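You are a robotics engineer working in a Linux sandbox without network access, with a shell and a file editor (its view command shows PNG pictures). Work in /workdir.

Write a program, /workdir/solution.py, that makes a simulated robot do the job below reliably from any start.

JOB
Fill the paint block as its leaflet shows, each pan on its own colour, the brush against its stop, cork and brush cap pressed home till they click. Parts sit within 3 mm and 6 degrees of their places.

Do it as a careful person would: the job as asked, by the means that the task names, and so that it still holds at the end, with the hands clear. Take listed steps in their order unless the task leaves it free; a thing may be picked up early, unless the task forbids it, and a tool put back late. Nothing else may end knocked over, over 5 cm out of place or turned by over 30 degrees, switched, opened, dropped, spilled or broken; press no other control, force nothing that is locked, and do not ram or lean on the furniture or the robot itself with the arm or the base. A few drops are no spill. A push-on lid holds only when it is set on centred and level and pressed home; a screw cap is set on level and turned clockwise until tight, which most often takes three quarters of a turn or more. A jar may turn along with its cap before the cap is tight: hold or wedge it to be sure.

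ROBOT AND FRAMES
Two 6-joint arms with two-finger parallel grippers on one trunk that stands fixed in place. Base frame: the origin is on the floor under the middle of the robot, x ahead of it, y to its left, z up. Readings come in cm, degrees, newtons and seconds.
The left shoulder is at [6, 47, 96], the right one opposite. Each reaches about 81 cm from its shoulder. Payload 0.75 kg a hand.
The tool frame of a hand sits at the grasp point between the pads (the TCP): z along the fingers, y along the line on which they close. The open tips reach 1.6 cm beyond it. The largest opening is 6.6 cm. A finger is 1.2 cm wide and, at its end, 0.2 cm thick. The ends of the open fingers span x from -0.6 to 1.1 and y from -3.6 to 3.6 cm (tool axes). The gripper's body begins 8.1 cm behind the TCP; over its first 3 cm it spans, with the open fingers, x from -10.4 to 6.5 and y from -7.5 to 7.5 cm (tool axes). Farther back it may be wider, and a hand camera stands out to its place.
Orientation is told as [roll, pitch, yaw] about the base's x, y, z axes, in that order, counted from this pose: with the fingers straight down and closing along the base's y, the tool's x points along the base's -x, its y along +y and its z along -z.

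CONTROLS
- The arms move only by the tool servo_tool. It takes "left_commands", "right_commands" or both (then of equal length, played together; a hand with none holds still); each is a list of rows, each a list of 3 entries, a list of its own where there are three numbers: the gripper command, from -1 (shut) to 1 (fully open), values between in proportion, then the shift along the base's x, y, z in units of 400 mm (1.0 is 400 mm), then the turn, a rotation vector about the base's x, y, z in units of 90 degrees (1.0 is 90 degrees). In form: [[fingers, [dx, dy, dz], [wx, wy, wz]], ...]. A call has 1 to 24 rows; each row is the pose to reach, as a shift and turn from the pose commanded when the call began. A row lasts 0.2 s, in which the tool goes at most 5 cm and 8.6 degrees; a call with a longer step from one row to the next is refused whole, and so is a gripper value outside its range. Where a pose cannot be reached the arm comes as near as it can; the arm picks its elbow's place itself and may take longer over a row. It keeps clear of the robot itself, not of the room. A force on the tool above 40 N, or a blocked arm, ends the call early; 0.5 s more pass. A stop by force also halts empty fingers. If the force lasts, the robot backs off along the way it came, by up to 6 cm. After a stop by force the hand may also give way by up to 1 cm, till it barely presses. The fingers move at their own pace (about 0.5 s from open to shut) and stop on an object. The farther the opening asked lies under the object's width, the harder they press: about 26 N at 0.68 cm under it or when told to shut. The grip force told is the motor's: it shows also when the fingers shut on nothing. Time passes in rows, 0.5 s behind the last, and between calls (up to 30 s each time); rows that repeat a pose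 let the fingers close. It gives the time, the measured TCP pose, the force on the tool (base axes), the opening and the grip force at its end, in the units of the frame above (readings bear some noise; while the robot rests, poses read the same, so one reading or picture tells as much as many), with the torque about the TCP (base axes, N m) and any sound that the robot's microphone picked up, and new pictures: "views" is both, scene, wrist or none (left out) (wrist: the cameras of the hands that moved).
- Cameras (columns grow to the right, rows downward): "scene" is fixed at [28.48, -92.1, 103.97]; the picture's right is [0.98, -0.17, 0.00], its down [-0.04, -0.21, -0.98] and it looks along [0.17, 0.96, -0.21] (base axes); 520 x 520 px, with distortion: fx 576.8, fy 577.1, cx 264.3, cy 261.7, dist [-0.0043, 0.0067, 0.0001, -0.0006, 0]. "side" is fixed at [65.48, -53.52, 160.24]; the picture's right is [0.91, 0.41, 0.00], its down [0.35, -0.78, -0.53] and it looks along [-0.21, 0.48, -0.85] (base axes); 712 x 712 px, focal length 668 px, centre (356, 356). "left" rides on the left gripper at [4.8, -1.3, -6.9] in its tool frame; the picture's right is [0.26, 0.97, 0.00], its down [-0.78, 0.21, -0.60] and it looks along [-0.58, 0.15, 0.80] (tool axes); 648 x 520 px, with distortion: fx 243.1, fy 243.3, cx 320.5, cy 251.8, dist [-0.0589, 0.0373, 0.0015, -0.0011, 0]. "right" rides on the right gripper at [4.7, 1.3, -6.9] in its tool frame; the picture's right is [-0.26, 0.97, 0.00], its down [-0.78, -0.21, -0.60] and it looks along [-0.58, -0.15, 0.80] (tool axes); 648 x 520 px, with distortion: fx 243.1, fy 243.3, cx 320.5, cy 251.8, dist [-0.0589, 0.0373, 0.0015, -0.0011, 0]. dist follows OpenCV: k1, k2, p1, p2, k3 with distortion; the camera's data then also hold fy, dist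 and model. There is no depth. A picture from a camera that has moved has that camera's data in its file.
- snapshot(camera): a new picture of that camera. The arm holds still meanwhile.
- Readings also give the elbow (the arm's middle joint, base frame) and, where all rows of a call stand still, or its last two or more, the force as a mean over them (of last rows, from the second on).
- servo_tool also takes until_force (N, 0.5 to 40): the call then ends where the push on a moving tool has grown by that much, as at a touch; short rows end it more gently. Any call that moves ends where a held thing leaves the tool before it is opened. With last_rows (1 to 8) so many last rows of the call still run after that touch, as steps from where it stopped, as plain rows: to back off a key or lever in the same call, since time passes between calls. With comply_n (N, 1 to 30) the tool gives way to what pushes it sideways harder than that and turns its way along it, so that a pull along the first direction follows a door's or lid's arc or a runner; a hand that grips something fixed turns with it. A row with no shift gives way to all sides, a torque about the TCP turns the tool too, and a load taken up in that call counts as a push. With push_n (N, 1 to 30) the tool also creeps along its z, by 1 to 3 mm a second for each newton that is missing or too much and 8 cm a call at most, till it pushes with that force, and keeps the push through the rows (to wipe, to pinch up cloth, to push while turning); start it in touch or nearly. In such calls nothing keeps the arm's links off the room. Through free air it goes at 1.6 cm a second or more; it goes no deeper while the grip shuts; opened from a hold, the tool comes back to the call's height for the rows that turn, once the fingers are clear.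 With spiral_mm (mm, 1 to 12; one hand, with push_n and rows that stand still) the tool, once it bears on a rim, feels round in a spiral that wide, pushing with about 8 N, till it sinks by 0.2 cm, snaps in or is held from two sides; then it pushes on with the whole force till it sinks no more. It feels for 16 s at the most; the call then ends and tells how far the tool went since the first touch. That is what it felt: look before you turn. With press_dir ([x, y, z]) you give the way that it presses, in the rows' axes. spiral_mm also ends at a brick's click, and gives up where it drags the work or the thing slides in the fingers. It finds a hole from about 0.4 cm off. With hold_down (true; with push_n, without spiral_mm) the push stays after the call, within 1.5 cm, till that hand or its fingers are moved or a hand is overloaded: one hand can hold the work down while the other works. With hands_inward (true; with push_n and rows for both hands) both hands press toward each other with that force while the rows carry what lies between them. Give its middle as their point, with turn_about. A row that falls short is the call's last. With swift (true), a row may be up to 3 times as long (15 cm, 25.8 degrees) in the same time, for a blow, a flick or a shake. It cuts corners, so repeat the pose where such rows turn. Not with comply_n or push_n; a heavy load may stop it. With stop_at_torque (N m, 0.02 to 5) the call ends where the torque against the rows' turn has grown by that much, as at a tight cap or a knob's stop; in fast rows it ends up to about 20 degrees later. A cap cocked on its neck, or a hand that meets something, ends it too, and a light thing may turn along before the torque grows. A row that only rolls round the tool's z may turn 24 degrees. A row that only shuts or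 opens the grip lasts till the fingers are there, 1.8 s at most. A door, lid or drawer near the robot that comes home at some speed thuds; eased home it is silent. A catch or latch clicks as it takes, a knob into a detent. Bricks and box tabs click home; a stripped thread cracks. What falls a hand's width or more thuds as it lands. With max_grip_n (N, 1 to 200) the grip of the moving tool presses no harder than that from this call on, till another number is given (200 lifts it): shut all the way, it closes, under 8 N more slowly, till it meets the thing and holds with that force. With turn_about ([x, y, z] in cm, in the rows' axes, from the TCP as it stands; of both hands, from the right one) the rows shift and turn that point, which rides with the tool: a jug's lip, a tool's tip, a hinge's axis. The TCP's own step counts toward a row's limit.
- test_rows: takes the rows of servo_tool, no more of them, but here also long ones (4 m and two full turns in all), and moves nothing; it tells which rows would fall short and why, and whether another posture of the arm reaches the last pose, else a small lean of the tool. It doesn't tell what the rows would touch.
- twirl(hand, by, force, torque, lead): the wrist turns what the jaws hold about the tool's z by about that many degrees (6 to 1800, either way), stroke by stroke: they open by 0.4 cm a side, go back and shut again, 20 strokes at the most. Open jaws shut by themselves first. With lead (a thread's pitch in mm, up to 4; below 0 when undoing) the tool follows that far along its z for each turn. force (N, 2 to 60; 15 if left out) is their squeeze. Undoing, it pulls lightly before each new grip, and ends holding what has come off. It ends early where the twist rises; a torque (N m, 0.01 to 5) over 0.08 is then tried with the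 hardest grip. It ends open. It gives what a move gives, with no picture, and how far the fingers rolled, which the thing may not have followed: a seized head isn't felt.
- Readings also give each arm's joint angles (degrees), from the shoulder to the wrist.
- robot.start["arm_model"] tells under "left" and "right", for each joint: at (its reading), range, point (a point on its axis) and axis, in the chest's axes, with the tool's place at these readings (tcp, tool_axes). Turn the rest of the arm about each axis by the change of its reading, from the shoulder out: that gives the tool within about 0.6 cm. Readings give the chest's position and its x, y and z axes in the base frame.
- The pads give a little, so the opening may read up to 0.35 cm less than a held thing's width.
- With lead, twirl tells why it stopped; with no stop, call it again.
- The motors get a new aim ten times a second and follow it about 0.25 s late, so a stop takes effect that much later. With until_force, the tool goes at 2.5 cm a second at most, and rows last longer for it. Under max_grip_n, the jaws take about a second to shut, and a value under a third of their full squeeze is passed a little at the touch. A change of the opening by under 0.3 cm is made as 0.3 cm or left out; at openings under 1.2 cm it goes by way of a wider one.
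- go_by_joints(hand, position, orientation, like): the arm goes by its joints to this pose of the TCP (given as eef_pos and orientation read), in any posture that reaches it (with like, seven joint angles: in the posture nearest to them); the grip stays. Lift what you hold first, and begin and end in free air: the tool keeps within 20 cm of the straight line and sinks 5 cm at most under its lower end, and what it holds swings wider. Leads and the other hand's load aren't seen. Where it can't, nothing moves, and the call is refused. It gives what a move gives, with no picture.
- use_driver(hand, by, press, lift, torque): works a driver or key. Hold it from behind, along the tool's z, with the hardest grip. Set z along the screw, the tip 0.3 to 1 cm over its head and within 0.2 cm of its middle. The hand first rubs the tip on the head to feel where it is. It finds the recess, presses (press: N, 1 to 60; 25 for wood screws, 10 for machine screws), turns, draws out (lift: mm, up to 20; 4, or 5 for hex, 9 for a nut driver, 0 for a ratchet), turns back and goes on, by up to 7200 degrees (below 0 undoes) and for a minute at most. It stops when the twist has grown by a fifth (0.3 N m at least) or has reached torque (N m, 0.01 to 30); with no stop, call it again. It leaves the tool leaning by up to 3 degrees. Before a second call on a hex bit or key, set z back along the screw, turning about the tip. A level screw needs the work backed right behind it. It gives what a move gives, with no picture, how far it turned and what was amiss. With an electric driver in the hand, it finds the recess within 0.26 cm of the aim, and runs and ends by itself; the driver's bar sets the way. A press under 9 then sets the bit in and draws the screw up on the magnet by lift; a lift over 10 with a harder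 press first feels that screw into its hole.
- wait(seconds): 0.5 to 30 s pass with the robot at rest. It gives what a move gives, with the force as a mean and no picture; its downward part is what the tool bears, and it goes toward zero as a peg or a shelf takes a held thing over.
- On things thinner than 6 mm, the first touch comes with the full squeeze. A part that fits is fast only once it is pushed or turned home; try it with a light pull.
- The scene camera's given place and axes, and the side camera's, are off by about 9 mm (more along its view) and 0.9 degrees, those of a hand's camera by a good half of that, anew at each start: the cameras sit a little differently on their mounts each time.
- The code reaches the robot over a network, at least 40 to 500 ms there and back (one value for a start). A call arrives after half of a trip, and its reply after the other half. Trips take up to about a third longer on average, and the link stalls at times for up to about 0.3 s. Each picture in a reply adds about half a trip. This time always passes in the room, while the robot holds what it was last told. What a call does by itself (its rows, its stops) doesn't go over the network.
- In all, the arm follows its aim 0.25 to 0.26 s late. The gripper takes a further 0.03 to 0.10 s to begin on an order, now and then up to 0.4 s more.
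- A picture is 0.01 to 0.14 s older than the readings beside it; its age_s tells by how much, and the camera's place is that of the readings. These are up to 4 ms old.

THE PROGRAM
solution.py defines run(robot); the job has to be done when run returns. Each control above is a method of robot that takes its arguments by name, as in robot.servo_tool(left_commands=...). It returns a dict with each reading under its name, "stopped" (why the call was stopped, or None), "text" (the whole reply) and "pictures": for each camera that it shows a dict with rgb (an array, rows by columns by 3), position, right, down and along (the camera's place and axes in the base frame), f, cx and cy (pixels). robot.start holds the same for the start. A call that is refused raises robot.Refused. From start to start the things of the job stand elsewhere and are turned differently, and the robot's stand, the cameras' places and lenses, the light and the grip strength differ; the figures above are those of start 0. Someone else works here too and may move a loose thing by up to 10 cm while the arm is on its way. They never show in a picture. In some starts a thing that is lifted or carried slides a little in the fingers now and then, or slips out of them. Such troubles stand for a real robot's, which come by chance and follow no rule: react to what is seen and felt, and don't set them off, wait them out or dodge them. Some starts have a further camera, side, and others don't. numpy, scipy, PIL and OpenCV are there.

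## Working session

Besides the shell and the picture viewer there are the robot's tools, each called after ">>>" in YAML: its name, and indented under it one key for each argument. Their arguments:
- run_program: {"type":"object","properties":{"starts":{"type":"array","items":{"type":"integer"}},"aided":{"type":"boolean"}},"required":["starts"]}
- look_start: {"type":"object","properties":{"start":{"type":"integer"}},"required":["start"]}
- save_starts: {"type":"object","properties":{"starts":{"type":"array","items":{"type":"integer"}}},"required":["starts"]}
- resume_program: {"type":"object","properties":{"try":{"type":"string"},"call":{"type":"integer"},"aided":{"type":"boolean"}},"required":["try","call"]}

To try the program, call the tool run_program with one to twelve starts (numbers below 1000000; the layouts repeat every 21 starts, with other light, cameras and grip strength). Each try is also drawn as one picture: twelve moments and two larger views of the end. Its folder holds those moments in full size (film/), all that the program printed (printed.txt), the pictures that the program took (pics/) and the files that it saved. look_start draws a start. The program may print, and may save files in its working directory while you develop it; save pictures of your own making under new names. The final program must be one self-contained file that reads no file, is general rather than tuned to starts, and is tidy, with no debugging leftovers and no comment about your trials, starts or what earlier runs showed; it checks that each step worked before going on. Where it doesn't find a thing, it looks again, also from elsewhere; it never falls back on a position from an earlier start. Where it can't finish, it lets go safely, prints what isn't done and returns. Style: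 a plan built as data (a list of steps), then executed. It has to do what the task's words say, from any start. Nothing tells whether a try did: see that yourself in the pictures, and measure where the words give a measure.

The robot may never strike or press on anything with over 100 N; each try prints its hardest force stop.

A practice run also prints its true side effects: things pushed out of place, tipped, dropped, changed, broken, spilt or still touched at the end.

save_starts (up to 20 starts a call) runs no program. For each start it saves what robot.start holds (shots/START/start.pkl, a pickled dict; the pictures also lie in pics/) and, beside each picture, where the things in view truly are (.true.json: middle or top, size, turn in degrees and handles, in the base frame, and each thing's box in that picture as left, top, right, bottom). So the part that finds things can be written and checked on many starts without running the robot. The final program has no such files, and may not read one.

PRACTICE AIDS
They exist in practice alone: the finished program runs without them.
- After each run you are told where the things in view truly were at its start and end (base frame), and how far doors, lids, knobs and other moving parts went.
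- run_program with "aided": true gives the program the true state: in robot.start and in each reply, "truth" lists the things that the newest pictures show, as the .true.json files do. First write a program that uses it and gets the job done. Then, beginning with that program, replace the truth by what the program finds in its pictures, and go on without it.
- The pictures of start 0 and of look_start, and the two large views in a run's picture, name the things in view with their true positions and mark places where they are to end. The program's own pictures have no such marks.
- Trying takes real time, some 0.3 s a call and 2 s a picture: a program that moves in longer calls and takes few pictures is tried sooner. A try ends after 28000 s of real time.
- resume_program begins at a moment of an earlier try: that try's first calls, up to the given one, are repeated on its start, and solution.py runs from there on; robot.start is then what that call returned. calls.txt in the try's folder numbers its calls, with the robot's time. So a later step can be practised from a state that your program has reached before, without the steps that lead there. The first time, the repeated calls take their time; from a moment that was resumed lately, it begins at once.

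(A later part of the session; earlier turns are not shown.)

```bash
cd /workdir && cat src/i_hands.py src/j_block.py
```

```text
# ---------------------------------------------------------------- picking up and putting down

GRIP_HEIGHTS = dict({name: 0.95 for name in PAINT}, dish=1.0, pot=1.1, cork=1.35)   # of the tips over a part's foot
# Where along a rod it is held, the hand's bearing, and its best lean in degrees.
ROD_GRIPS = {"brush": (-0.6, np.pi, 15), CAPPED: (-0.6, np.pi, 15), "cap": (1.45, 0.0, 0)}
STEEPEST = 33                                           # the tool's greatest lean at a well, degrees
TIPPING_ROOM = 2.3                                      # the reach that it takes to tip a part into its well


def diameter(name):
    return 2 * SIZES[name][0]


def spans(arm, name):
    """Whether the shut fingers stand as far apart as they do on this part."""
    return abs(arm.reading("grip_width") + 0.13 - diameter(name)) < 0.35


def open_for(name):
    return min(diameter(name) + 1.6, OPEN)


def holds_for(name, steepest):
    """Ways to hold a part, the best first: a cost and the tool's pose in the part's frame."""
    if name in RODS:
        x, bearing, best = ROD_GRIPS[name]
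        return [(abs(lean - best), tool_at((x, 0, -0.38), bearing, np.radians(lean)))
                for lean in sorted(range(-15, steepest, 5), key=lambda lean: abs(lean - best))]
    return [(lean, tool_at(GRIP_HEIGHTS[name] * UP, 0, np.radians(lean))) for lean in range(9, steepest + 1, 3)]


def middle(name, pose):
    return carry(pose, UP * (0 if name in RODS else SIZES[name][1] / 2))


def squared(name, pose, yaw):
    """The level pose with this yaw and the same middle."""
    return flat(*(middle(name, pose) - middle(name, np.eye(4))), yaw)


def slipped(name, held):
    """Poses in the tool's frame to which a held part may have slid or swung, each with how unlikely it is."""
    depth = 0 if name in RODS else SIZES[name][1] - carry(inv(held), TIP)[2]
    for swung in range(-60, 61, 10) if name in RODS else (-20, 0, 20):
        pivot = frame(turn(LEFT * np.radians(swung)), TIP) @ frame(origin=-TIP)
        for ahead in (-0.7, 0, 0.7):
            for down in np.arange(0, max(depth, 0) + 0.3, 0.6):
                slid = shifted(held, ahead * AHEAD - down * held[:3, 2])
                yield 0.002 * abs(swung) + 0.05 * abs(ahead) + 0.02 * down, pivot @ slid


def way_to(arm, name, pose, hold, relief, reserve=0.0):
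    """Of the poses that come to the same for a part, the one that suits the arm best with this hold, and its cost."""
    if name in RODS:
        angles = np.arange(-15, 16, 5)
        poses = [squared(name, pose, heading(pose[:3, 0])) @ frame(turn(AHEAD * a)) for a in np.radians(angles)]
    else:
        angles = np.arange(-90, 91, 10)
        poses = [squared(name, pose, arm.bearing(pose[:3, 3]) + a) for a in np.radians(angles)]
    costs = abs(angles) * (2.0 if name in RODS else 0.15)
    cost, best = cheapest(arm, np.array(poses) @ hold, costs, relief, open_for(name), reserve)
    return cost, None if best is None else poses[best]


class Hands(Scene):
    """Takes parts up, carries them and sets them down."""

    def takers(self, name):
        return [self.right] if name in RODS else self.arms

    def berth(self, name):
        """A part's home, the relief that the hand has to clear there, and the reach that it needs to spare."""
        if name in RODS:
            return self.home(name), self.relief("block", *RODS), 0.0
        return self.home(name), self.relief(name, *["pot"] * (name == "cork")), TIPPING_ROOM

    def grasps(self, arm, name, berth, steepest, reserve):
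        """The best grasp that also serves at the berth: cost, arm, the part's pose and the hold on it."""
        relief, best = self.relief(name), (np.inf, arm, None, None)
        for cost, hold in holds_for(name, steepest):
            if cost < best[0]:
                there = way_to(arm, name, berth[0], hold, *berth[1:])[0]
                if there < np.inf:
                    here, pose = way_to(arm, name, self.loose[name], hold, relief, reserve)
                    best = min(best, (cost + there + here, arm, pose, hold), key=lambda grasp: grasp[0])
        return best

    def fetch(self, name):
        """Takes a part in a hold that can also put it home; one that lies badly for that is first set aside."""
        if any(arm.part for arm in self.arms):
            raise Trouble("a hand is not free")
        for _ in range(10):
            self.find_lost()
            if name == "cap" and not self.mouth_known:
                self.find_mouth()
                continue
            berth = self.berth(name)
            cost, arm, pose, hold = min((self.grasps(arm, name, berth, STEEPEST, 0.2) for arm in self.takers(name)),
                                        key=lambda grasp: grasp[0] + 3 * grasp[1].parked)
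            if cost == np.inf:
                self.set_aside(name, self.block)
            elif self.pick(arm, name, pose, hold):
                return arm
        raise Trouble(f"the {name} can't be taken in a way that serves")

    def find_mouth(self):
        """Looks at an end of the cap from the front; the mouth is the dark one."""
        arm, pose = self.right, self.loose["cap"]
        ways = [(end, side, lean) for end in (0, 180) for side in (-30, -15, 0, 15, 30) for lean in (25, 35)]
        tools = np.array([tool_at(pose[:3, 3], heading(pose[:3, 0]) + np.radians(end + side), np.radians(lean))
                          @ frame(origin=(1.0, 0, -4.5)) for end, side, lean in ways])
        best = cheapest(arm, tools, abs(np.array(ways) - (0, 0, 35)) @ (0, 1, 1), self.relief() + 1, OPEN)[1]
        if best is None:
            return self.set_aside("cap", self.block)
        arm.width = OPEN
        self.travel(arm, tools[best], look=True)
        view = self.look(arm)
        self.sight(view, "cap")
        now = self.loose.get("cap")
        if now is not None and norm(gap(pose, now)[:3]) < 1.5 and abs(now[:3, 0] @ pose[:3, 0]) > 0.95:
            if (view.pose[:3, 3] - now[:3, 3]) @ now[:3, 0] > 0:
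                now = now @ flat(0, 0, 0, np.pi)
            self.loose["cap"] = now if shows_mouth(view, now) else now @ flat(0, 0, 0, np.pi)
            self.mouth_known = True

    def free_spots(self, arm, name, near, block, keep_out=np.False_):
        """Poses on the cloth, with costs, for a part on its way to a block that will stand at `block`."""
        radius = SIZES[name][1] / 2 + 0.3 if name in RODS else SIZES[name][0]
        room = room_in(self.bench.cloth & (self.relief(name) == 0) & ~keep_out) - radius
        home = (block @ HOMES[name])[:3, 3]
        onward = np.min([np.maximum(each.lean_for(MAP) - 12, 0) + 3 * max(each.lean_for(home) - 18, 0)
                         for each in self.takers(name)], axis=0)
        costs = (onward + 0.5 * arm.lean_for(MAP) + 12 * np.maximum(2.6 - room, 0)
                 + 0.3 * norm(MAP - near, axis=-1) + np.where(room < 1.3, np.inf, 0))
        for _ in range(6):
            if costs.min() < np.inf:
                point = MAP[np.unravel_index(costs.argmin(), costs.shape)] + UP * (0.65 if name in RODS else 0)
                yield costs.min(), flat(*point, arm.bearing(point) + (np.pi if name in BRUSHES else 0))
                costs[norm(MAP - point, axis=-1) < 4] = np.inf

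    def set_aside(self, name, block, keep_out=np.False_):
        """Moves a part to a free spot that is easy to reach."""
        options, point = [], self.loose[name][:3, 3]
        for arm in self.arms:
            for cost, spot in self.free_spots(arm, name, point, block, keep_out) if arm.lean_for(point) < 58 else ():
                grasp = self.grasps(arm, name, (spot, self.relief(name), 0.5), 54, -0.8)
                if grasp[0] < np.inf:
                    options.append((cost + grasp[0], *grasp[1:], spot))
                    break
        if not options:
            self.stuck.add(name)
            raise Trouble(f"the {name} is out of reach")
        _, arm, pose, hold, spot = min(options, key=lambda option: option[0])
        if self.pick(arm, name, pose, hold):
            self.put_down(arm, [spot])

    def sight(self, view, name):
        """Fits a loose part anew in a close picture; one that is not there counts as lost."""
        if name in self.loose:
            pose = self.loose[name]
            fit = fit_seated(view, name, pose) if self.on_block(pose[:3, 3]) else fit_lying(view, name, pose, 1.2)
            self.loose[name] = fit.world
            if fit.merit < 0.3:
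                self.loose[name] = pose
                self.lose(name)
        if self.lost:
            self.recognise([view])

    def pick(self, arm, name, pose, hold):
        """Takes a part that lies at about this pose. Tells False if a last look shows that it lies elsewhere."""
        height = 1.8 if name in RODS else SIZES[name][1]
        arm.width = open_for(name)
        self.travel(arm, shifted(pose @ hold, UP * (height + 1.5)), look=True)
        before = self.loose[name]
        self.sight(self.look(arm), name)
        if self.lost:
            return False
        now = self.loose[name]
        shift = middle(name, now) - middle(name, before)
        yaw = wrap(heading(now[:3, 0]) - heading(before[:3, 0])) if name in RODS else 0.0
        if norm(shift) > 1.2 or abs(yaw) > 0.2:
            return False
        pose = nudged(pose, np.r_[shift, 0, 0, yaw])
        arm.descend(pose @ hold, height - 0.6)
        self.clasp(arm, name, pose)
        return True

    def clasp(self, arm, name, pose):
        """Shuts the fingers on a part that lies between them."""
        arm.grip(0)
        if not spans(arm, name):
            raise Trouble(f"the {name} is not between the fingers")
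        arm.part, arm.held = name, inv(arm.pose) @ pose
        arm.held[1, 3] = 0
        arm.hold = inv(arm.held)
        del self.loose[name]

    def release(self, arm, play):
        """Opens the fingers by so much."""
        name, arm.part = arm.part, None
        self.loose[name] = arm.pose @ arm.held
        arm.grip(diameter(name) + play)

    def feel(self, view):
        """Fits the held part anew, since it may slide or swing in the fingers. Tells whether it still sits well."""
        arm, name = view.arm, view.arm.part
        if not spans(arm, name):
            raise Trouble(f"the {name} has slipped")
        turns, axes = np.array([1.5, 8, 1.5]), view.tool[:3, :3]
        if name in RODS:
            turns, axes = np.array([0.01, 0.7 if name == "cap" else 2, 1.5]), None
        for slips, freedom in (([(0, arm.held)], turns), (slipped(name, arm.held), turns * (4, 2, 1))):
            fits = [(fit_part(view, name, view.tool @ held, [0.4, 0.06, 0.16], freedom, [0.4, 0, 0.4], axes), doubt)
                    for doubt, held in slips]
            fit, doubt = max(fits, key=lambda pair: pair[0].share - pair[1])
            if fit.share - doubt > (0.72 if name == "cap" else 0.5 if name in RODS else 0.58):
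                arm.held = inv(view.tool) @ fit.world
                slip = gap(inv(arm.hold), arm.held)
                return norm(slip[:3]) < 0.9 and norm(slip[3:]) < np.radians(9)
        return False

    def let_go(self, arm):
        """Opens the fingers, lifts them and takes a picture of the part."""
        name = arm.part
        if name in RODS:
            press({arm: np.zeros(3)})
        self.release(arm, 0.9 if name in BRUSHES else 1.3)
        arm.lift(3.5 if name in RODS else SIZES[name][1] + 1, look=True)

    def put_down(self, arm, spots):
        """Sets the held part down on the first of these spots that the hand can get to. A rod may hang aslant."""
        def hold():
            return arm.hold if name in RODS else inv(arm.held)

        name, relief = arm.part, self.relief()
        poses = (way_to(arm, name, spot, hold(), relief, -0.4)[1] for spot in spots)
        pose = next((pose for pose in poses if pose is not None), None)
        if pose is None:
            raise Trouble(f"there is no room to put the {name} down")
        self.travel(arm, shifted(pose @ hold(), UP * (1.2 + DROOP.get(name, 0))), look=True)
        felt = self.feel(self.look(arm))
        lowest = carry(pose @ hold() @ arm.held, body_points(name))[:, 2].min()
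        goal = arm.within_reach(shifted(pose @ hold(), UP * (TABLE - 0.1 - lowest)))
        arm.move(goal, 0.3, free=False)
        if felt and gap(goal, arm.pose)[2] > 0.75:
            self.bench.cloth &= norm(MAP - pose[:3, 3], axis=-1) > 5
            raise Trouble(f"something lies where the {name} was to be put down")
        self.let_go(arm)
        self.sight(self.look(arm), name)

    def recover(self):
        """After a trouble: frees and lifts the hands, makes sure of the block, and sets down what is still held."""
        busy = [arm for arm in self.arms if not arm.parked]
        for arm in busy:
            if arm.part and not spans(arm, arm.part):
                self.lost[arm.part], arm.part = arm.pose @ arm.held, None
            if not arm.part and arm.width == 0 and arm.reading("grip_width") > 0.5:
                arm.grip(arm.reading("grip_width") + 1.3)
            arm.lift(2.5)
        if self.loose or self.lost or self.seated:
            arm = max(self.arms, key=lambda arm: (arm.part is not None, arm in busy, arm is self.right))
            self.find_block(arm)
            if arm.part:
                self.put_down(arm, (spot for _, spot in self.free_spots(arm, arm.part, arm.pose[:3, 3], self.block)))
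# ---------------------------------------------------------------- drawing the block within easy reach

STEADY = np.array([-8.4, BED, 0.0])                     # where the left hand holds the block down
WALLS = [(np.array(WELLS[a][:2]), np.array(WELLS[b][:2]), {a, b}) for a in PAINT for b in PAINT
         if 0 < norm(np.subtract(WELLS[a], WELLS[b])) < 6.5]


def beyond_block(places, points):
    """How far points lie outside the block when it stands at these places."""
    offsets = (points[:, 0] + 1j * points[:, 1] - (places[..., :1] + 1j * places[..., 1:2])) * np.exp(-1j * places[..., 2:])
    return np.hypot(np.maximum(abs(offsets.real) - BLOCK_HALF[0], 0), np.maximum(abs(offsets.imag) - BLOCK_HALF[1], 0))


def extent(step):
    """How far a step of the block's place moves its edge."""
    return norm(step[..., :2], axis=-1) + 12 * abs(step[..., 2])


def routes_from(place, front):
    """Routes of two straight legs to places where the brush's bed faces the robot: start, corner and end."""
    yaw = np.clip(wrap(place[2] + np.pi / 2), -0.17, 0.17) - np.pi / 2
    yaw = place[2] + wrap(yaw - place[2])
    ends = np.array([(*place[:2], yaw)] + [(x, y, yaw) for x in front + np.arange(9.5, 22, 1.5) for y in range(-16, 9, 2)])
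    shares = np.array([(a, b, c) for a in (0, 0.5, 1) for b in (0, 0.5, 1) for c in (0, 0.5, 1)])
    corners = place + shares * (ends[:, None] - place)
    return np.stack(np.broadcast_arrays(place, corners, ends[:, None]), 2)


def course(routes):
    return np.concatenate([np.linspace(routes[..., k, :], routes[..., k + 1, :], 8, axis=-2) for k in (0, 1)], -2)


class Dragging(Hands):
    """The far wells are at the edge of the arms' reach, so the block is drawn nearer before it is filled."""

    def efforts(self, ends):
        """For each place of the block: the work with each round part if it is left or set aside, and the rest."""
        def lean(arm, point):
            return arm.lean_for(np.array([carry(block_at(end), point) for end in ends]))

        left, aside = {}, {}
        for name in set(GRIP_HEIGHTS) & set(self.loose):
            leans = np.array([lean(arm, HOMES[name][:3, 3]) for arm in self.arms])
            strain = 0.04 * np.maximum(leans - 10, 0) + 0.5 * np.maximum(leans - 20, 0)
            far = np.array([[arm.lean_for(self.loose[name][:3, 3]) > STEEPEST - 3] for arm in self.arms])
            left[name], aside[name] = (strain + far).min(0), strain.min(0) + 1
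        rest = sum(0.5 * np.maximum(lean(arm, point) - most, 0) for arm, point, most in (
            (self.right, HOMES["brush"][:3, 3], 12), (self.right, (3, BED, 0), 0), (self.left, STEADY, 28)))
        return left, aside, rest

    def best_route(self):
        """The route that makes the least work in all, and the parts that stand in its way."""
        place = self.survey.place
        routes = routes_from(place, self.bench.front)
        places = course(routes)
        fixed = (self.relief("block", *(set(SIZES) - {"brush"})) > 0).astype(np.uint8)
        border = MAP[fixed > cv2.erode(fixed, disc(CELL))][::4]
        border = border[norm(border[:, :2] - (place[:2] + (self.bench.front + 12, 0)) / 2, axis=1) < 30]
        room = np.array([beyond_block(each, border).min(-1) for each in places])
        left, aside, rest = self.efforts(routes[:, 0, 2])
        legs = extent(np.diff(routes, axis=2))
        costs = (rest[:, None] + (0.02 * legs + 0.5 * (legs > 1.0)).sum(-1)
                 + 10 * np.maximum(np.minimum(room[..., 0], 1.5) - 0.2 - room.min(-1), 0)
                 + 2 * np.maximum(self.bench.front + 9 - places[..., 0].min(-1), 0))
        blocked = {}
        for name in set(self.loose) - {"brush"}:
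            radius = 2.2 if name == "cap" else SIZES[name][0]
            clear = beyond_block(places, self.loose[name][None, :2, 3])[..., 0] - radius
            blocked[name] = clear.min(-1) < np.minimum(clear[..., 0] - 0.2, 0.9)
            costs += np.where(blocked[name], *(each.get(name, np.full(len(rest), usual))[:, None]
                                               for each, usual in ((aside, 2), (left, 0))))
            costs += 100 * blocked[name] * (name in self.stuck)
        best = np.unravel_index(costs.argmin(), costs.shape)
        return routes[best], [name for name in blocked if blocked[name][best]]

    def draw_block_near(self):
        if self.station is not None and (extent(self.survey.place - self.station) < 4 or len(self.seated) > 6):
            return
        self.find_lost()
        for _ in range(30):
            route, in_way = self.best_route()
            legs = extent(np.diff(route, axis=0))
            if legs.sum() < 1.5:
                self.station = self.survey.place
                return
            if in_way:
                swept_over = relief_of([carry(block_at(place), BLOCK_BODY) for place in course(route)])
                name = max(in_way, key=lambda name: abs(self.loose[name][1, 3]) - self.loose[name][0, 3])
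                self.set_aside(name, block_at(route[2]), grown(swept_over, 0.5) > 0)
            else:
                self.drag(route[1] if legs[0] > 1.0 else route[2])
            self.find_lost()
        raise Trouble("the block doesn't come near")

    def best_stroke(self, goal):
        """The pinch of a wall between two wells that takes the block farthest: arm, hold, opening and end place."""
        places = np.linspace(self.survey.place, goal, 9)
        blocks, relief, strokes = np.array([block_at(place) for place in places]), self.relief("block"), []
        for a, b, names in WALLS:
            for lean in range(-10, 41, 10) if not names & self.seated else ():
                hold = tool_at(np.r_[(a + b) / 2, -0.3], heading(b - a) - np.pi / 2, np.radians(lean))
                tools = blocks @ hold
                crowded = crowding(shifted(tools, UP * 0.3), relief, norm(b - a))
                for arm in self.arms:
                    good = (arm.spare(tools) > 0.6) & (crowded < 10)
                    last = np.argmin(np.r_[good, False]) - 1
                    if last > 0:
                        cost = 0.05 * abs(lean) + 0.1 * norm(a + b) + 0.5 * arm.parked - 0.3 * norm(b - a) - 2 * last
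                        strokes.append((cost, arm, hold, norm(b - a) - 0.1, tools[:last + 1], places[last]))
        for _, arm, hold, opening, tools, end in sorted(strokes, key=lambda stroke: stroke[0]):
            joints = [arm.joints_for(tool) for tool in tools]
            if all(each is not None for each in joints) and abs(np.diff(joints, axis=0)).max() < 0.5:
                return arm, hold, opening, end
        raise Trouble("the block can't be pinched")

    def drag(self, goal):
        """One stroke toward a place."""
        arm, hold, arm.width, end = self.best_stroke(goal)
        before = self.survey.place
        self.travel(arm, shifted(self.block @ hold, UP * 4), look=True)
        if self.look(arm).block is None:
            self.find_block(arm)
            return
        if self.lost or extent(self.survey.place - before) > 2:
            return
        arm.descend(self.block @ hold, 0.8)
        wall = arm.width + 0.1 - 2.9
        if abs(arm.grip(0) - wall) > 0.4:
            raise Trouble("the block's wall is not between the fingers")
        hold = inv(self.block) @ arm.pose
        count = int(extent(end - self.survey.place) / 0.7) + 2
        try:
            arm.follow(arm.through([block_at(place) @ hold for place in np.linspace(self.survey.place, end, count)]),
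                       rest=2, free=False)
        finally:
            self.survey.place = place_of(arm.pose @ inv(hold))
            self.survey.loosen(2.0)
        press({arm: np.zeros(3)})
        arm.grip(wall + 2)
        arm.lift(5, look=True)
        if self.track_block(hand_view(arm), slack=2.0) is None:
            self.find_block(arm)
```

```bash
cd /workdir && cat src/k_job.py src/l_run.py dev_log.py x_drop.py
```

```text
# ---------------------------------------------------------------- the steps of the job

def way_in(name):
    """A round part's way home in three moves, each a list of (ahead, up, tipped in degrees) from its home.

    It comes tipped, so that its low edge dips into the well and is led to the middle by the well's far wall.
    """
    if name == "cork":
        return [(-0.1, 1.36, 5)], [(-0.1 + 0.02 * k, 1.36 - 0.2 * k, 5) for k in range(1, 6)], [(0, -0.04, 0)]
    low = 0.1 * SIZES[name][0]
    slide = zip(np.interp(range(9), [0, 3, 8], [-0.3, -0.28, 0.12]), np.interp(range(9), [0, 3, 8], [0.9 + low, 0.65, 0.25]))
    return [(-0.3, 1.0 + low, 6)], [(x, z, 6) for x, z in slide], [(-0.1 if name == "pot" else 0, 0.05, 0)]


def offset(ahead, up, tipped=0, aside=0):
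    return frame(turn(LEFT * np.radians(tipped)), (ahead, aside, up))


def lies_home(miss):
    ends = carry(miss, [BRUSH_TIP, -BRUSH_TIP]) - [BRUSH_TIP, -BRUSH_TIP]
    return -0.6 < miss[0, 3] < 0.2 and abs(miss[1, 3]) < 0.3 and abs(ends[:, 1]).max() < 0.5 and ends[:, 2].max() < 0.52


class Job(Dragging):
    """The steps. One whose result already holds does nothing."""

    corked = capped = False                             # whether the cork and the cap have clicked

    def bring(self, arm, over):
        """Carries the held part to a pose near its home and looks at both. Gives its home as seen from there."""
        name = arm.part
        for _ in range(3):
            home, relief, reserve = self.berth(name)
            pose = way_to(arm, name, home, inv(arm.held), relief - 0.2, reserve - 1.25)[1]
            if pose is None:
                raise Trouble(f"the {name} can't be put home as it is held")
            seat = inv(self.block) @ pose
            self.travel(arm, pose @ over @ inv(arm.held), look=True)
            view = self.look(arm)
            if not self.feel(view):
                raise Trouble(f"the {name} sits badly in the fingers")
            if view.block is None:
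                self.find_block(arm)
            elif norm(gap(arm.pose @ arm.held, view.block @ seat @ over)[:3]) < 1.2:
                return view.block @ seat
        raise Trouble(f"the {name} doesn't come over its place")

    def guide(self, arm, home, moves, free=False):
        """Leads the held part through poses near its home, one call for each list of them."""
        for move in moves:
            tools = [home @ offset(*point) @ inv(arm.held) for point in move]
            arm.follow(arm.line(tools[0], 0.3) if len(tools) == 1 else arm.through(tools), free=free)

    def insert(self, name):
        """Fetches a round part and lets go of it in its place."""
        arm = self.fetch(name)
        moves = way_in(name)
        home = self.bring(arm, offset(0, moves[0][0][1] + 0.9 + DROOP.get(name, 0) / 2, moves[0][0][2]))
        self.guide(arm, home, moves[:1], free=True)
        self.guide(arm, home, moves[1:])
        self.let_go(arm)
        return arm

    def inspect(self, arm, name):
        """How a part sits: its pose relative to its home, from the picture just taken or else from a new one."""
        self.loose[name] = self.home(name)
        self.lost.pop(name, None)
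        view = self.look(arm)
        if view.block is None:
            self.find_block(arm)
            self.loose[name] = self.home(name)
            self.view_from(arm, middle(name, self.home(name)), 7)
            view = self.look(arm)
        home = (self.block if view.block is None else view.block) @ HOMES[name]
        fit = fit_seated(view, name, home)
        if fit.merit < 0.3:
            self.lose(name)
            raise Trouble(f"the {name} is not in its place")
        self.loose[name] = fit.world
        return inv(home) @ fit.world

    def settle_in(self, name):
        self.seated.add(name)
        del self.loose[name]

    def touch(self, arm, point, alone=True, lean=10):
        """Brings the shut fingertips down to a point."""
        ways = [(pitch, side) for pitch in range(lean - 6, 42, 3) for side in range(-60, 61, 20)]
        tools = np.array([tool_at(point, arm.bearing(point) + np.radians(side), np.radians(pitch)) for pitch, side in ways])
        best = cheapest(arm, tools, abs(np.array(ways) - (lean, 0)) @ (1, 0.3), self.relief() - 0.8, 0, 0.5)[1]
        if best is None:
            raise Trouble(f"the {arm.side} fingertips can't get there")
        arm.width = 0
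        self.travel(arm, shifted(tools[best], UP * 1.5), alone)
        arm.descend(tools[best], 0.7)

    def seat(self, name):
        """A pan, the dish or the pot goes into its well; if it sticks aslant, its high side is pushed down."""
        if name in self.seated:
            return
        radius, height = SIZES[name]
        arm = self.insert(name)
        for pushes_left in (2, 1, 0):
            miss = self.inspect(arm, name)
            if is_home(miss):
                return self.settle_in(name)
            if not pushes_left or tilt(miss) < 0.04:
                raise Trouble(f"the {name} doesn't sit in its well")
            pose = self.loose[name]
            high = -unit(pose[:3, 2] * (1, 1, 0))
            self.touch(arm, carry(pose, UP * height) + high * (radius / 2 if name in PAINT else radius - 0.15))
            arm.move(shifted(arm.pose, -0.6 * UP - 0.4 * high), 0.2, free=False)
            arm.lift(1.5)
            arm.width = open_for(name)
            arm.lift(1.5, look=True)

    def cork(self):
        """The cork is set on the pot and pressed till it clicks."""
        if "cork" in self.seated:
            return
        if self.corked:
            arm = self.nearest_arm(self.home("cork")[:3, 3])
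        else:
            for each in self.arms:
                each.clicked = False
            arm = self.insert("cork")
            self.inspect(arm, "cork")
        for _ in range(2):
            pose = self.loose.get("cork", self.home("cork"))
            self.touch(arm, carry(pose, UP * (SIZES["cork"][1] - 0.1)) - pose[:3, 2] * (1, 1, 0) * 5)
            for force in (6, 11, 16, 22, 28):
                press({arm: -UP * force})
                self.corked |= arm.clicked
                if self.corked:
                    break
            press({arm: np.zeros(3)})
            arm.lift(1.5)
            arm.width = open_for("cork")
            arm.lift(2.0, look=True)
            if is_home(self.inspect(arm, "cork")) and self.corked:
                return self.settle_in("cork")
        raise Trouble("the cork doesn't click home")

    def lay(self, name):
        """The brush is laid between its pegs and slid against its stop."""
        if name not in self.loose and name not in self.lost:
            return
        if name in self.loose and lies_home(inv(self.home(name)) @ self.loose[name]):
            self.look_at(self.right, name)
            if lies_home(self.inspect(self.right, name)):
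                return self.settle_in(name)
        arm = self.fetch(name)
        home = self.bring(arm, offset(0.6, 1.8))
        arm.reach(home @ offset(0.6, 0.85) @ inv(arm.held), 0.3, 0.22, 3)
        self.guide(arm, home, [[(0.6, 0.15)], [(-0.35, 0.15)], [(-0.35, -0.05)]])
        self.let_go(arm)
        if not lies_home(self.inspect(arm, name)):
            raise Trouble(f"the {name} doesn't lie against its stop")
        self.settle_in(name)

    def face_bristles(self, arm, home):
        """Brings the cap's mouth in front of the brush's tip, by sight. Gives the tip's place from the cap's home."""
        brush = home @ inv(HOMES["cap"]) @ HOMES["brush"]
        tip = carry(inv(home) @ brush, BRUSH_TIP)
        for look, height in enumerate([1.2] + [0.12] * 6):
            arm.move(home @ offset(tip[0] + 2.7, height, 0, tip[1]) @ inv(arm.held), 0.4, look=True)
            view = hand_view(arm)
            fit = fit_part(view, "brush", brush, [0.3, 0.4, 0.05], [0.01, 0.3, 2], [0.6, 0.7, 0],
                           outline=bristle_outline)
            if fit.share > 0.7 and fit.sought > 16:
                tip = carry(inv(home) @ fit.world, BRUSH_TIP)
            elif look == 0:
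                break
            felt, miss = self.feel(view), carry(inv(home) @ arm.pose @ arm.held, CAP_MOUTH) - tip
            if felt and abs(miss[1]) < 0.17 and -0.1 < miss[2] < 0.28:
                return tip
        raise Trouble("the cap doesn't come in front of the bristles")

    def thread(self):
        """The cap takes the bristles in, is lifted over the pegs and left to roll in between them."""
        if "brush" not in self.seated:
            return
        arm = self.fetch("cap")
        home = self.bring(arm, offset(0, 3, 0, 1))
        self.mouth_known = False
        self.unseat("brush")
        x, y, _ = self.face_bristles(arm, home) + 1.55 * AHEAD
        self.guide(arm, home, [[(x, 0.05, 0, y)], [(x - 0.05, 0.7, 0, y / 2)], [(1.8, 0.7)]], free=True)
        self.guide(arm, home, [[(1.7, 0.1)]])
        self.release(arm, 1.0)
        arm.lift(2.5)
        self.seated.add(CAPPED)
        del self.loose["cap"], self.loose["brush"]

    def cap_on_bristles(self, arm):
        """Looks whether the cap lies in line with the brush. Gives its home, and how far it still is from there."""
        view, home = self.close_look(arm, "cap", 2.5)
        fit = fit_part(view, "cap", home @ offset(1.2, 0), [1.5, 0.3, 0.1], [0.01, 0.7, 3], [1.6, 0.5, 0])
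        miss = (inv(home) @ fit.world)[:3, 3]
        if fit.share * colour_merit(view, "cap", fit.world) < 0.4 or not -0.5 < miss[0] < 2.5 or abs(miss[1]) > 0.6:
            self.seated.remove(CAPPED)
            self.loose["brush"], self.lost["cap"] = self.home("brush"), fit.world
            raise Trouble("the cap doesn't lie between its pegs")
        return shifted(home, home[:3, 1] * miss[1] / 2), miss[0]

    def press_cap(self):
        """The cap is held low by its closed end and pressed on till it clicks, while the left hand holds the block."""
        if self.capped:
            return
        arm = self.right
        home, way = self.cap_on_bristles(arm)
        inward, across = -home[:3, 0], home[:3, 1]
        self.touch(self.left, carry(self.block, STEADY), alone=False, lean=30)
        arm.descend(home @ offset(way + 0.2, -0.18) @ holds_for("cap", STEEPEST)[0][1], 0.8)
        arm.grip(0)
        arm.clicked, start = False, carry(arm.pose, TIP)
        anchors = {self.left: self.left.joints, arm: arm.line(shifted(arm.pose, way / 2 * inward), 1.0)[-1]}
        for force in range(0, 22, 3):
            if not spans(arm, "cap"):
                break
            press({arm: force * (inward + 0.2 * across) - 4 * UP, self.left: -15 * UP - force * inward}, anchors)
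            if arm.clicked or norm(carry(arm.pose, TIP) - start - way * inward) > max(way + 0.3, 1.0):
                break
        self.capped = arm.clicked
        press({arm: -2 * UP, self.left: -10 * UP})
        arm.grip(diameter("cap") + 1.3)
        arm.lift(3.5)
        press({self.left: np.zeros(3)})
        self.left.lift(4)
        if not self.capped:
            raise Trouble("the cap doesn't click home")
        self.unseat(CAPPED)

    def look_at(self, arm, name, height=5.0):
        """Takes a close picture of a part's home."""
        arm.width = open_for(name)
        if name in RODS:
            hold = holds_for(name, STEEPEST)[0][1]
            self.travel(arm, shifted(self.home(name) @ hold, UP * height), look=True)
        else:
            self.view_from(arm, middle(name, self.home(name)), height)

    def close_look(self, arm, name, height):
        """A close picture of a part's home, and that home as seen from there."""
        for _ in range(3):
            self.look_at(arm, name, height)
            before, view = self.survey.place, self.look(arm)
            if view.block is None:
                self.find_block(arm)
            elif extent(self.survey.place - before) < 1.0:
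                return view, view.block @ HOMES[name]
        raise Trouble("the block doesn't show from close by")

    def check(self):
        """A last look at all the parts; one that is not home after all is left to be done again."""
        self.right.width = OPEN
        self.view_from(self.right, self.block[:3, 3], 10)
        view = self.look(self.right)
        for name in sorted(self.seated - {"pot", CAPPED}):
            home = (self.block if view.block is None else view.block) @ HOMES[name]
            fit = fit_seated(view, name, home)
            if fit.merit < 0.3 or not is_home(inv(home) @ fit.world):
                arm = self.nearest_arm(home[:3, 3])
                self.look_at(arm, name)
                self.unseat(name)
                if not is_home(self.inspect(arm, name)):
                    raise Trouble(f"the {name} has come out of its place")
                self.settle_in(name)

    def withdraw(self):
        for arm in self.arms:
            self.park(arm)
# ---------------------------------------------------------------- the plan

PLAN = [("look over the table", Job.look_over),
        ("draw the block near", Job.draw_block_near),
        *[(f"seat the {name} pan", Job.seat, name) for name in PAINT],
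        ("seat the dish", Job.seat, "dish"),
        ("seat the pot", Job.seat, "pot"),
        ("cork the pot", Job.cork),
        ("lay the brush against its stop", Job.lay, "brush"),
        ("lead the cap over the bristles", Job.thread),
        ("press the cap home", Job.press_cap),
        ("see that the capped brush lies against its stop", Job.lay, CAPPED),
        ("check the filled block", Job.check)]
ATTEMPTS = 6


def attempt(robot, title, action, *arguments):
    """Runs an action and tells whether it went through."""
    try:
        action(*arguments)
        return True
    except (Trouble, robot.Refused) as trouble:
        print(f"{title}: {trouble}")
        return False


def run(robot):
    """Works through the plan; after a trouble it makes safe and takes the plan from the top again."""
    job, troubles, step = Job(robot), [0] * len(PLAN), 0
    while step < len(PLAN):
        title, action, *arguments = PLAN[step]
        if attempt(robot, title, action, job, *arguments):
            step += 1
            continue
        attempt(robot, "make safe", job.recover)
        troubles[step] += 1
        if troubles[step] == ATTEMPTS:
            break
        if troubles[step] == ATTEMPTS // 2:
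            attempt(robot, "look over the table again", job.look_again)
        step = 0
    attempt(robot, "withdraw", job.withdraw)
    print("not done: " + "; ".join(entry[0] for entry in PLAN[step:]) if PLAN[step:] else "the paint block is filled")
# development wrapper: logs and saves data
import pickle,time,sys
np.set_printoptions(precision=2,suppress=True,linewidth=200)
def dg(x): return np.r_[x[:3],np.degrees(x[3:])]
LOGF=open('dev.txt','w');KEEP=[];NC=[0]
def log(*a): print(f'[{NC[0]}]',*a,file=LOGF,flush=True)
def _wrap(owner,name,after):
    f=getattr(owner,name) if not isinstance(owner,dict) else owner[name]
    def g(*a,**k):
        r=f(*a,**k);after(r,*a,**k);return r
    if isinstance(owner,dict):owner[name]=g
    else:setattr(owner,name,g)
G=globals()
def _note(r,arm,reply,aim):
    if getattr(_note,'last',None) is not reply:NC[0]+=1
    _note.last=reply
    ls=[l for l in reply['text'].split('\n') if not l.startswith(('t:','left_','right_','chest','right joints','left joints','truth')) and l.strip()]
    ls=[l for l in ls if not l.startswith('stops so far')]
    if ls or reply['stopped']:log('   note',ls,reply['stopped'])
_wrap(Arm,'note',_note)
def _keep(tag,view,**kw):
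    KEEP.append(dict(tag=tag,n=NC[0],pic=dict(rgb=view.rgb.astype(np.uint8),f=view.focal[0],fy=view.focal[1],cx=view.centre[0],cy=view.centre[1],dist=view.dist,right=view.pose[:3,0],down=view.pose[:3,1],along=view.pose[:3,2],position=view.pose[:3,3]),hidden=np.packbits(view.hidden),cloth=getattr(view,'cloth',None),tool=view.tool,**kw))
_wrap(G,'fit_seated',lambda r,v,n,p:(log('   seated?',n,f'{r.share:.2f} {r.merit:.2f}',dg(gap(p,r.world))),_keep('seated',v,name=n,pose=p,fit=r.world)))
_wrap(G,'fit_block',lambda r,v,b,*a,**k:log('   block',v.arm.side,f'{r.share:.2f}/{r.loose_share:.2f}',r.sought,dg(gap(b,v.pose@r.pose))) if a else None)
def _mouth(r,view,pose):
    face=colour_at(view,carry(pose,0.25*ring(8)[:,[2,0,1]]-2.1*AHEAD));side=colour_at(view,carry(pose,strip(-1.5,1.5)))
    log('   mouth',r,face,side,pose[:3,3],np.degrees(heading(pose[:3,0])));_keep('mouth',view,pose=pose,result=r)
_wrap(G,'shows_mouth',_mouth)
_fp=fit_part
def fit_part(view,name,pose,*a,**k):
    r=_fp(view,name,pose,*a,**k);c=sys._getframe(1).f_code.co_name
    if c in('feel','face_bristles','cap_on_bristles'):
        d=gap(pose,r.world);log('  ',c,name,f'{r.share:.2f}',dg(np.r_[pose[:3,:3].T@d[:3],pose[:3,:3].T@d[3:]]))
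        if r.share<.7 or name in RODS:_keep(c,view,name=name,pose=pose,fit=r.world)
    return r
_fl=fit_lying
def fit_lying(view,name,pose,sweep):
    r=_fl(view,name,pose,sweep)
    if sys._getframe(1).f_code.co_name=='sight':
        log('   sight',name,f'{r.share:.2f} {r.merit:.2f}',r.world[:3,3],dg(gap(pose,r.world)))
        if r.merit<.45:_keep('sight',view,name=name,pose=pose,fit=r.world)
    return r
_pk=Hands.pick
def _pick(s,arm,name,pose,hold):
    log('pick',name,arm.side,'at',pose[:3,3],'lean',round(np.degrees(tilt(hold@frame(FINGERS_DOWN)))),'swerve',round(np.degrees(wrap(heading(pose[:3,0])-arm.bearing(pose[:3,3])))))
    r=_pk(s,arm,name,pose,hold);log('   picked',r,arm.reading('grip_width'),dg(gap(inv(hold),arm.held)) if r else '');return r
Hands.pick=_pick
_wrap(Hands,'put_down',lambda r,s,arm,spot:log('   put down'))
_wrap(Scene,'lose',lambda r,s,n:log('   LOST',n))
_wrap(Scene,'recognise',lambda r,s,v:(log('   recognise; still lost',list(s.lost)),[_keep('search',x,lost=list(s.lost)) for x in v]))
_wrap(Scene,'find_block',lambda r,s,a:log('   FOUND BLOCK',s.survey.place))
_wrap(Dragging,'best_route',lambda r,s:log('route',(r[0]*[1,1,57.3]).round(1).tolist(),r[1]))
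_wrap(Dragging,'best_stroke',lambda r,s,g:log('stroke',r[0].side,r[1][:3,3],'lean',round(np.degrees(tilt(r[1]@frame(FINGERS_DOWN)))),r[2].round(1),r[3]*[1,1,57.3]))
_gd=Job.guide
def _guide(s,arm,seat,moves,*a,**k):
    out=[]
    for m in moves:
        _gd(s,arm,seat,[m],*a,**k);out.append(f"{(inv(seat)@arm.pose@arm.held)[:3,3]} F{np.round(arm.reading('contact_force')).astype(int)}")
    log('   guide swerve',round(np.degrees(wrap(heading(seat[:3,0])-arm.bearing(seat[:3,3])))),' | '.join(out))
Job.guide=_guide
_wrap(G,'press',lambda r,f,*a:log('   press',[(a.side,v.round(0),carry(a.pose,TIP),a.reading('contact_force')) for a,v in f.items()]))
_wrap(Survey,'update',lambda r,s,v,f,*a:log('   chi',round(s.chi),r,s.place*[1,1,57.3]) if s.chi>20 else None)
_wrap(Job,'face_bristles',lambda r,s,arm,home:log('   faced tip',r,'mouth',carry(inv(home)@arm.pose@arm.held,CAP_MOUTH)))
_wrap(Job,'cap_on_bristles',lambda r,s,arm:log('   cap on bristles: way',r[1]))
_wrap(Job,'inspect',lambda r,s,arm,n:log('   inspect',n,dg(gap(np.eye(4),r))))
MOVES=[]
_fo=Arm.follow
def _follow(arm,path,*a,**k):
    rec=dict(n=NC[0],side=arm.side,by=[sys._getframe(i).f_code.co_name for i in(1,2,3)],q0=arm.joints,aim0=arm.aim,sag=arm.drift.copy(),path=np.array(path),part=arm.part)
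    _fo(arm,path,*a,**k);rec.update(q=arm.joints,aim=arm.aim,F=arm.reading('contact_force'),t=arm.reply['t']);MOVES.append(rec)
Arm.follow=_follow
_at=attempt
def attempt(robot,title,action,*a):
    log('==',title,'t',round(time.process_time()))
    def act(*a):
        if a:attempt.job=a[0]
        try:action(*a)
        except Exception as e:
            import traceback;log('TROUBLE',e,[f.name for f in traceback.extract_tb(e.__traceback__)]);raise
    r=_at(robot,title,act,*a)
    if title.startswith('look over') and r:
        j=a[0];log('block',j.survey.place*[1,1,57.3],'front',j.bench.front,{n:p[:2,3].round(1).tolist() for n,p in j.loose.items()},list(j.lost))
        pickle.dump((j.survey.place,j.loose,j.bench.__dict__,[x.errors for x in j.arms],robot.start),open('state.pkl','wb'))
    return r
_run=run
def run(robot):
    try:_run(robot)
    finally:
        j=attempt.job;log('end block',j.survey.place*[1,1,57.3] if j.survey else None);pickle.dump(KEEP,open('keep.pkl','wb'));pickle.dump(MOVES,open('moves.pkl','wb'))
# stress test: the fingers let go in mid-carry now and then
_rng=[];_dropped={}
_fo2=Arm.follow
def _dropper(arm,path,*a,**k):
    if not _rng:_rng.append(np.random.default_rng(int(abs(arm.robot.start['left_eef_pos'][0]*1000+arm.robot.start['right_eef_pos'][1]*77))+DROP_SEED))
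    r=_rng[0]
    if arm.part and sys._getframe(1).f_code.co_name=='travel' and len(path)>8 and _dropped.get(arm.part,0)<1 and r.random()<DROP_P.get(arm.part,DROP_P['pan']):
        _dropped[arm.part]=1
        aims=arm.aims_for(path);n=int(r.integers(4,min(len(aims)-1,21)));batch=aims[:n+2];c=arm.commands(batch)
        for row in next(iter(c.values()))[n-1:]:row[0]=float(min((diameter(arm.part)+.5)/OPEN*2-1,1))
        arm.parked=False;arm.note(arm.robot.servo_tool(**c,views='none'),batch[-1])
        log('DROPPED',arm.part,'row',n,'of',len(aims),(arm.pose@arm.held)[:3,3]);print('(let go of',arm.part,')')
        _fo2(arm,[arm.joints],rest=3,free=False)
        raise Trouble('the held thing left the tool')
    return _fo2(arm,path,*a,**k)
Arm.follow=_dropper
DROP_SEED=0;DROP_P=dict(pan=.13,dish=.3,pot=.5,cork=.5,brush=.35,cap=.35)
```

```bash
cd /workdir && for r in 020 022 024 025; do for d in runs/${r}_start*; do echo "$d: $(grep -v 'the paint block is filled' $d/printed.txt | cut -c1-110 | tr '\n' '|' | cut -c1-420)"; done; done
```

```text
runs/020_start40: 
runs/020_start41: 
runs/020_start42: 
runs/020_start43: 
runs/020_start44: 
runs/020_start45: 
runs/020_start46: 
runs/020_start47: cap the brush: the cap doesn't click home|lay the brush against its stop: the brush is not in its place|lay the brush against its stop: not in sight: brush|lay the brush against its stop: not in sight: brush|lay the brush against its stop: not in sight: brush|not done: lay the brush against its stop; cap the brush; see that the capped brush lies against its stop; chec|
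runs/020_start48: draw the block near: the right arm stopped: stopped in row 6 (right hand): the held thing left the tool; the c|
runs/020_start49: draw the block near: not in sight: purple|draw the block near: not in sight: purple|draw the block near: not in sight: purple|draw the block near: not in sight: purple|not done: draw the block near; seat the red pan; seat the orange pan; seat the yellow pan; seat the blue pan; |
runs/022_start50: 
runs/022_start51: seat the dish: the right arm stopped: stopped in row 14 (right hand): the held thing left the tool; the comman|seat the dish: the dish is not between the fingers|seat the dish: the dish sits badly in the fingers|
runs/022_start52: draw the block near: the pink is out of reach|draw the block near: the pink is out of reach|draw the block near: the pink is out of reach|draw the block near: the pink is out of reach|not done: draw the block near; seat the red pan; seat the orange pan; seat the yellow pan; seat the blue pan; |
runs/022_start53: lead the cap over the bristles: the right arm stopped: stopped in row 4 (right hand): the held thing left the |lead the cap over the bristles: the cap is out of reach|lead the cap over the bristles: the cap is out of reach|lead the cap over the bristles: the cap is out of reach|not done: lead the cap over the bristles; press the cap home; see that the capped brush lies against its stop;|
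runs/022_start54: 
runs/022_start55: lay the brush against its stop: the brush doesn't lie against its stop|
runs/022_start56: 
runs/022_start57: 
runs/022_start58: seat the pot: the pot sits badly in the fingers|seat the pot: not in sight: pot|seat the pot: not in sight: pot|seat the pot: not in sight: pot|not done: seat the pot; cork the pot; lay the brush against its stop; lead the cap over the bristles; press th|
runs/022_start59: 
runs/022_start60: 
runs/022_start61: 
runs/024_start71: look over the table: the block has moved|look over the table: the left hand can't get a look there|look over the table: the left hand can't get a look there|look over the table: the left hand can't get a look there|look over the table: the left hand can't get a look there|look over the table: the left hand can't get a look there|not done: look over the table; draw the block near; seat the red pan; seat the orange pan
runs/024_start72: 
runs/024_start73: seat the pot: the pot sits badly in the fingers|
runs/024_start74: 
runs/024_start75: 
runs/024_start76: 
runs/024_start77: 
runs/024_start78: 
runs/024_start79: lay the brush against its stop: the brush doesn't lie against its stop|
runs/024_start80: press the cap home: the cap doesn't click home|
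runs/024_start81: 
runs/024_start82: 
runs/025_start71: 
runs/025_start83: 
runs/025_start84: seat the dish: the right arm stopped: stopped in row 7 (right hand): the held thing left the tool; the command|lead the cap over the bristles: the right arm stopped: stopped in row 6 (right hand): the held thing left the |
runs/025_start85: 
runs/025_start86: draw the block near: the right arm stopped: stopped in row 6 (right hand): the held thing left the tool; the c|
runs/025_start87: draw the block near: not in sight: pot|draw the block near: not in sight: pot|draw the block near: not in sight: pot|draw the block near: not in sight: pot|draw the block near: not in sight: pot|draw the block near: not in sight: pot|not done: draw the block near; seat the red pan; seat the orange pan; seat the yellow pan; seat the blue pan; |
runs/025_start88: 
runs/025_start89: lay the brush against its stop: the brush doesn't lie against its stop|lead the cap over the bristles: the cap is not between the fingers|
runs/025_start90: 
runs/025_start91: 
runs/025_start92: 
runs/025_start93: 
```

```bash
cd /workdir && cat lib.py kv.py kshow.py ed.py build.py sv.py q22.py
```

```text
import glob,pickle,json,time,sys
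for _f in sorted(glob.glob('/workdir/src/*.py')):
    exec(compile(open(_f).read(),_f,'exec'))
from mont import mont
np.set_printoptions(precision=2,suppress=True,linewidth=200)
def dg(x): return np.r_[x[:3],np.degrees(x[3:])]
def truth_of(i): return {t['name']:t for f in glob.glob(f'/workdir/shots/{i}/pics/*.true.json') for t in json.load(open(f))['things']}
def overlay(view,items,scale=1,crop=None):
    im=np.clip(view.rgb,0,255).astype(np.uint8)[:,:,::-1]
    x0,y0,x1,y1=crop or (0,0,im.shape[1],im.shape[0])
    x0=max(0,int(x0));y0=max(0,int(y0))
    im=cv2.resize(im[y0:int(y1),x0:int(x1)],None,fx=scale,fy=scale,interpolation=cv2.INTER_CUBIC)
    for pose,table,col in items:
        px=view.project(carry(pose,table[:,:3]))
        for u in px[view.clear(px)]: cv2.circle(im,tuple(np.round((u-[x0,y0]+.5)*scale-.5).astype(int)),1,col,-1)
    return im
from lib import *
def kview(k):
    v=View(k['pic']);v.hidden=np.unpackbits(k['hidden']).reshape(v.hidden.shape);v.cloth=k['cloth'];v.tool=k['tool']
    if v.cloth is not None:v.bare=(colour_gap(v.smooth,"cloth",v.cloth)<0.75).astype(np.uint8)
    return v
def keeps(run,i):return pickle.load(open(f'runs/{run}_start{i}/keep.pkl','rb'))
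def crop(v,P,r,size=300,items=()):
    c=v.pixels(P[:3,3]);im=overlay(v,items,size/(2*r),(c[0]-r,c[1]-r,c[0]+r,c[1]+r));return im
# kshow.py RUN START n0 n1 out [tags]
from kv import *
from mont import mont
import sys
run,i,n0,n1,out=sys.argv[1],int(sys.argv[2]),int(sys.argv[3]),int(sys.argv[4]),sys.argv[5]
ims=[];last=None
for k in keeps(run,i):
    if n0<=k['n']<=n1 and (len(sys.argv)<7 or k['tag'] in sys.argv[6:]):
        key=k['pic']['rgb'][::40,::40].tobytes()
        if key==last:continue
        last=key
        im=k['pic']['rgb'][...,::-1].copy()
        if 'fit' in k:
            v=kview(k);P=inv(v.pose)@k['fit']
            for p in drawn(v,P,part_outline(k['name'],inv(P)[:3,3]))[0]:
                if abs(p).max()<2000:cv2.circle(im,tuple(int(x) for x in p),1,(0,0,255),-1)
        cv2.putText(im,f"{k['n']} {k['tag']} {k.get('name','')}",(5,20),0,.6,(0,0,255),2);ims.append(im)
mont(ims[:6],2 if len(ims)<5 else 3,out)
def sub(p,*pairs):
    p='/workdir/src/'+p;s=open(p).read()
    for a,b in zip(pairs[::2],pairs[1::2]):
        assert s.count(a)==1,(p,s.count(a),a)
        s=s.replace(a,b)
    open(p,'w').write(s)
def between(p,a,b,new):
    p='/workdir/src/'+p;s=open(p).read();i=s.index(a);j=s.index(b,i) if b else len(s)
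    open(p,'w').write(s[:i]+new+s[j:])
import sys,glob
parts=[open(f).read().rstrip('\n') for f in sorted(glob.glob('/workdir/src/*.py'))]
if len(sys.argv)>1:
    parts+= [open(f).read() for f in sys.argv[1:]]
open('/workdir/solution.py','w').write('\n\n\n'.join(parts).rstrip('\n')+'\n')
from lib import *
class Fake:
    def __init__(s,start):s.start=start
def load(i,run='015'):
    start,LOG,T=pickle.load(open(f'runs/{run}_start{i}/log.pkl','rb'));r=Fake(start)
    return {s:Arm(r,s) for s in('left','right')},LOG,T
STARTS=[11,14,18,7,8,10,13,26,22,24,36]
if __name__=='__main__':
    A,LOG,T=load(7)
    mont([r['pictures'][s]['rgb'][:,:,::-1].copy() for t,s,r in LOG if t=='survey'],4,'my/g1.png',.6)
def calibrated(i):
    A,LOG,T=load(i);views=[]
    for t,s,r in LOG:
        a=A[s];a.note(r)
        if a.mount is a.drawn_mount:a.mount,_=find_mount(a,View(r['pictures'][s]))
        v=hand_view(a);v.arm=a;v.tag=t;views.append(v)
    v,f=search_block([v for v in views if v.tag=='survey']);S=Survey(list(A.values()),place_of(v.pose@f.pose))
    for v in views:
        v.pose=v.arm.pose_at(v.joints)@v.arm.mount
        f=fit_block(v,S.block,slack=2.)
        if f.share<.85:
            p=spot_block(v);p[2]=S.place[2]
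            if norm(p-S.place)<8:f=fit_block(v,block_at(p),slack=2.)
        if f.share>.85 and f.count>150:S.update(v.arm,v,f)
    for v in views:v.pose=v.arm.pose_at(v.joints)@v.arm.mount
    return A,S,views,T
NAMES={**{c:c+' paint pan' for c in PAINT},'dish':'white mixing dish','pot':'teal water pot','cork':'cork stopper','brush':'pocket brush','cap':'brass brush cap'}
def cached(i):
    import os
    f=f'my/cal{i}.pkl'
    if not os.path.exists(f):
        A,S,views,T=calibrated(i)
        pickle.dump((S.place,[(dict(rgb=v.rgb.astype(np.uint8),f=v.focal[0],fy=v.focal[1],cx=v.centre[0],cy=v.centre[1],dist=v.dist,right=v.pose[:3,0],down=v.pose[:3,1],along=v.pose[:3,2],position=v.pose[:3,3]),v.hidden,v.tag) for v in views],T),open(f,'wb'))
    place,vs,T=pickle.load(open(f,'rb'));views=[]
    for d,h,t in vs:v=View(d);v.hidden=h;v.tag=t;views.append(v)
    return place,views,T
from sv import *
place,loose,bench,errors,start=pickle.load(open('runs/023_start58/state.pkl','rb'))
M=pickle.load(open('/workdir/runs/023_start58/moves.pkl','rb'))
j=Job(Fake(start));j.survey=Survey(j.arms,place);j.loose=loose;j.bench=Bench.__new__(Bench);j.bench.__dict__=bench
for a,e in zip(j.arms,errors):a.errors=e
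print(place,loose)
j.seated=set(PARTS)-{'cap'}
arm=j.right;arm.joints=[m for m in M if m['n']==242][0]['q'];arm.part='cap';arm.held=inv(holds_for('cap',33)[0][1])
home, relief, reserve = j.berth('cap')
pose = way_to(arm, 'cap', home, inv(arm.held), relief - 0.2, reserve - 1.25)[1]
goal=pose@offset(0,3,0,1)@inv(arm.held);start=arm.pose
relief=np.maximum(grown(j.relief(),.8),CLUTTER)
points=hand_points(1.2)
for level in np.arange(min(start[2, 3], goal[2, 3]), TABLE + 26, 1.5):
    ends = [arm.within_reach(shifted(pose, UP * (level - pose[2, 3]))) if level > pose[2, 3] else pose for pose in (start, goal)]
    first, last = arm.joints_for(ends[0], arm.joints), arm.joints_for(ends[1])
    print(level,None if first is None else np.degrees(first),None if last is None else np.degrees(last))
    if first is None or last is None:continue
    across = np.linspace(first, last, 30)
    print('    ',headroom(relief, np.array([arm.pose_at(joints) for joints in across]), points).round(0))
r=j.relief();im=np.dstack([np.clip(r*10,0,255),j.bench.cloth*100,r*0]).astype(np.uint8)[::-1,::-1];cv2.imwrite('a.png',cv2.resize(im,None,fx=2,fy=2,interpolation=0))
```

```bash
cd /workdir && python build.py dev_log.py && python -c "import solution"
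```

```text
(no output)
```

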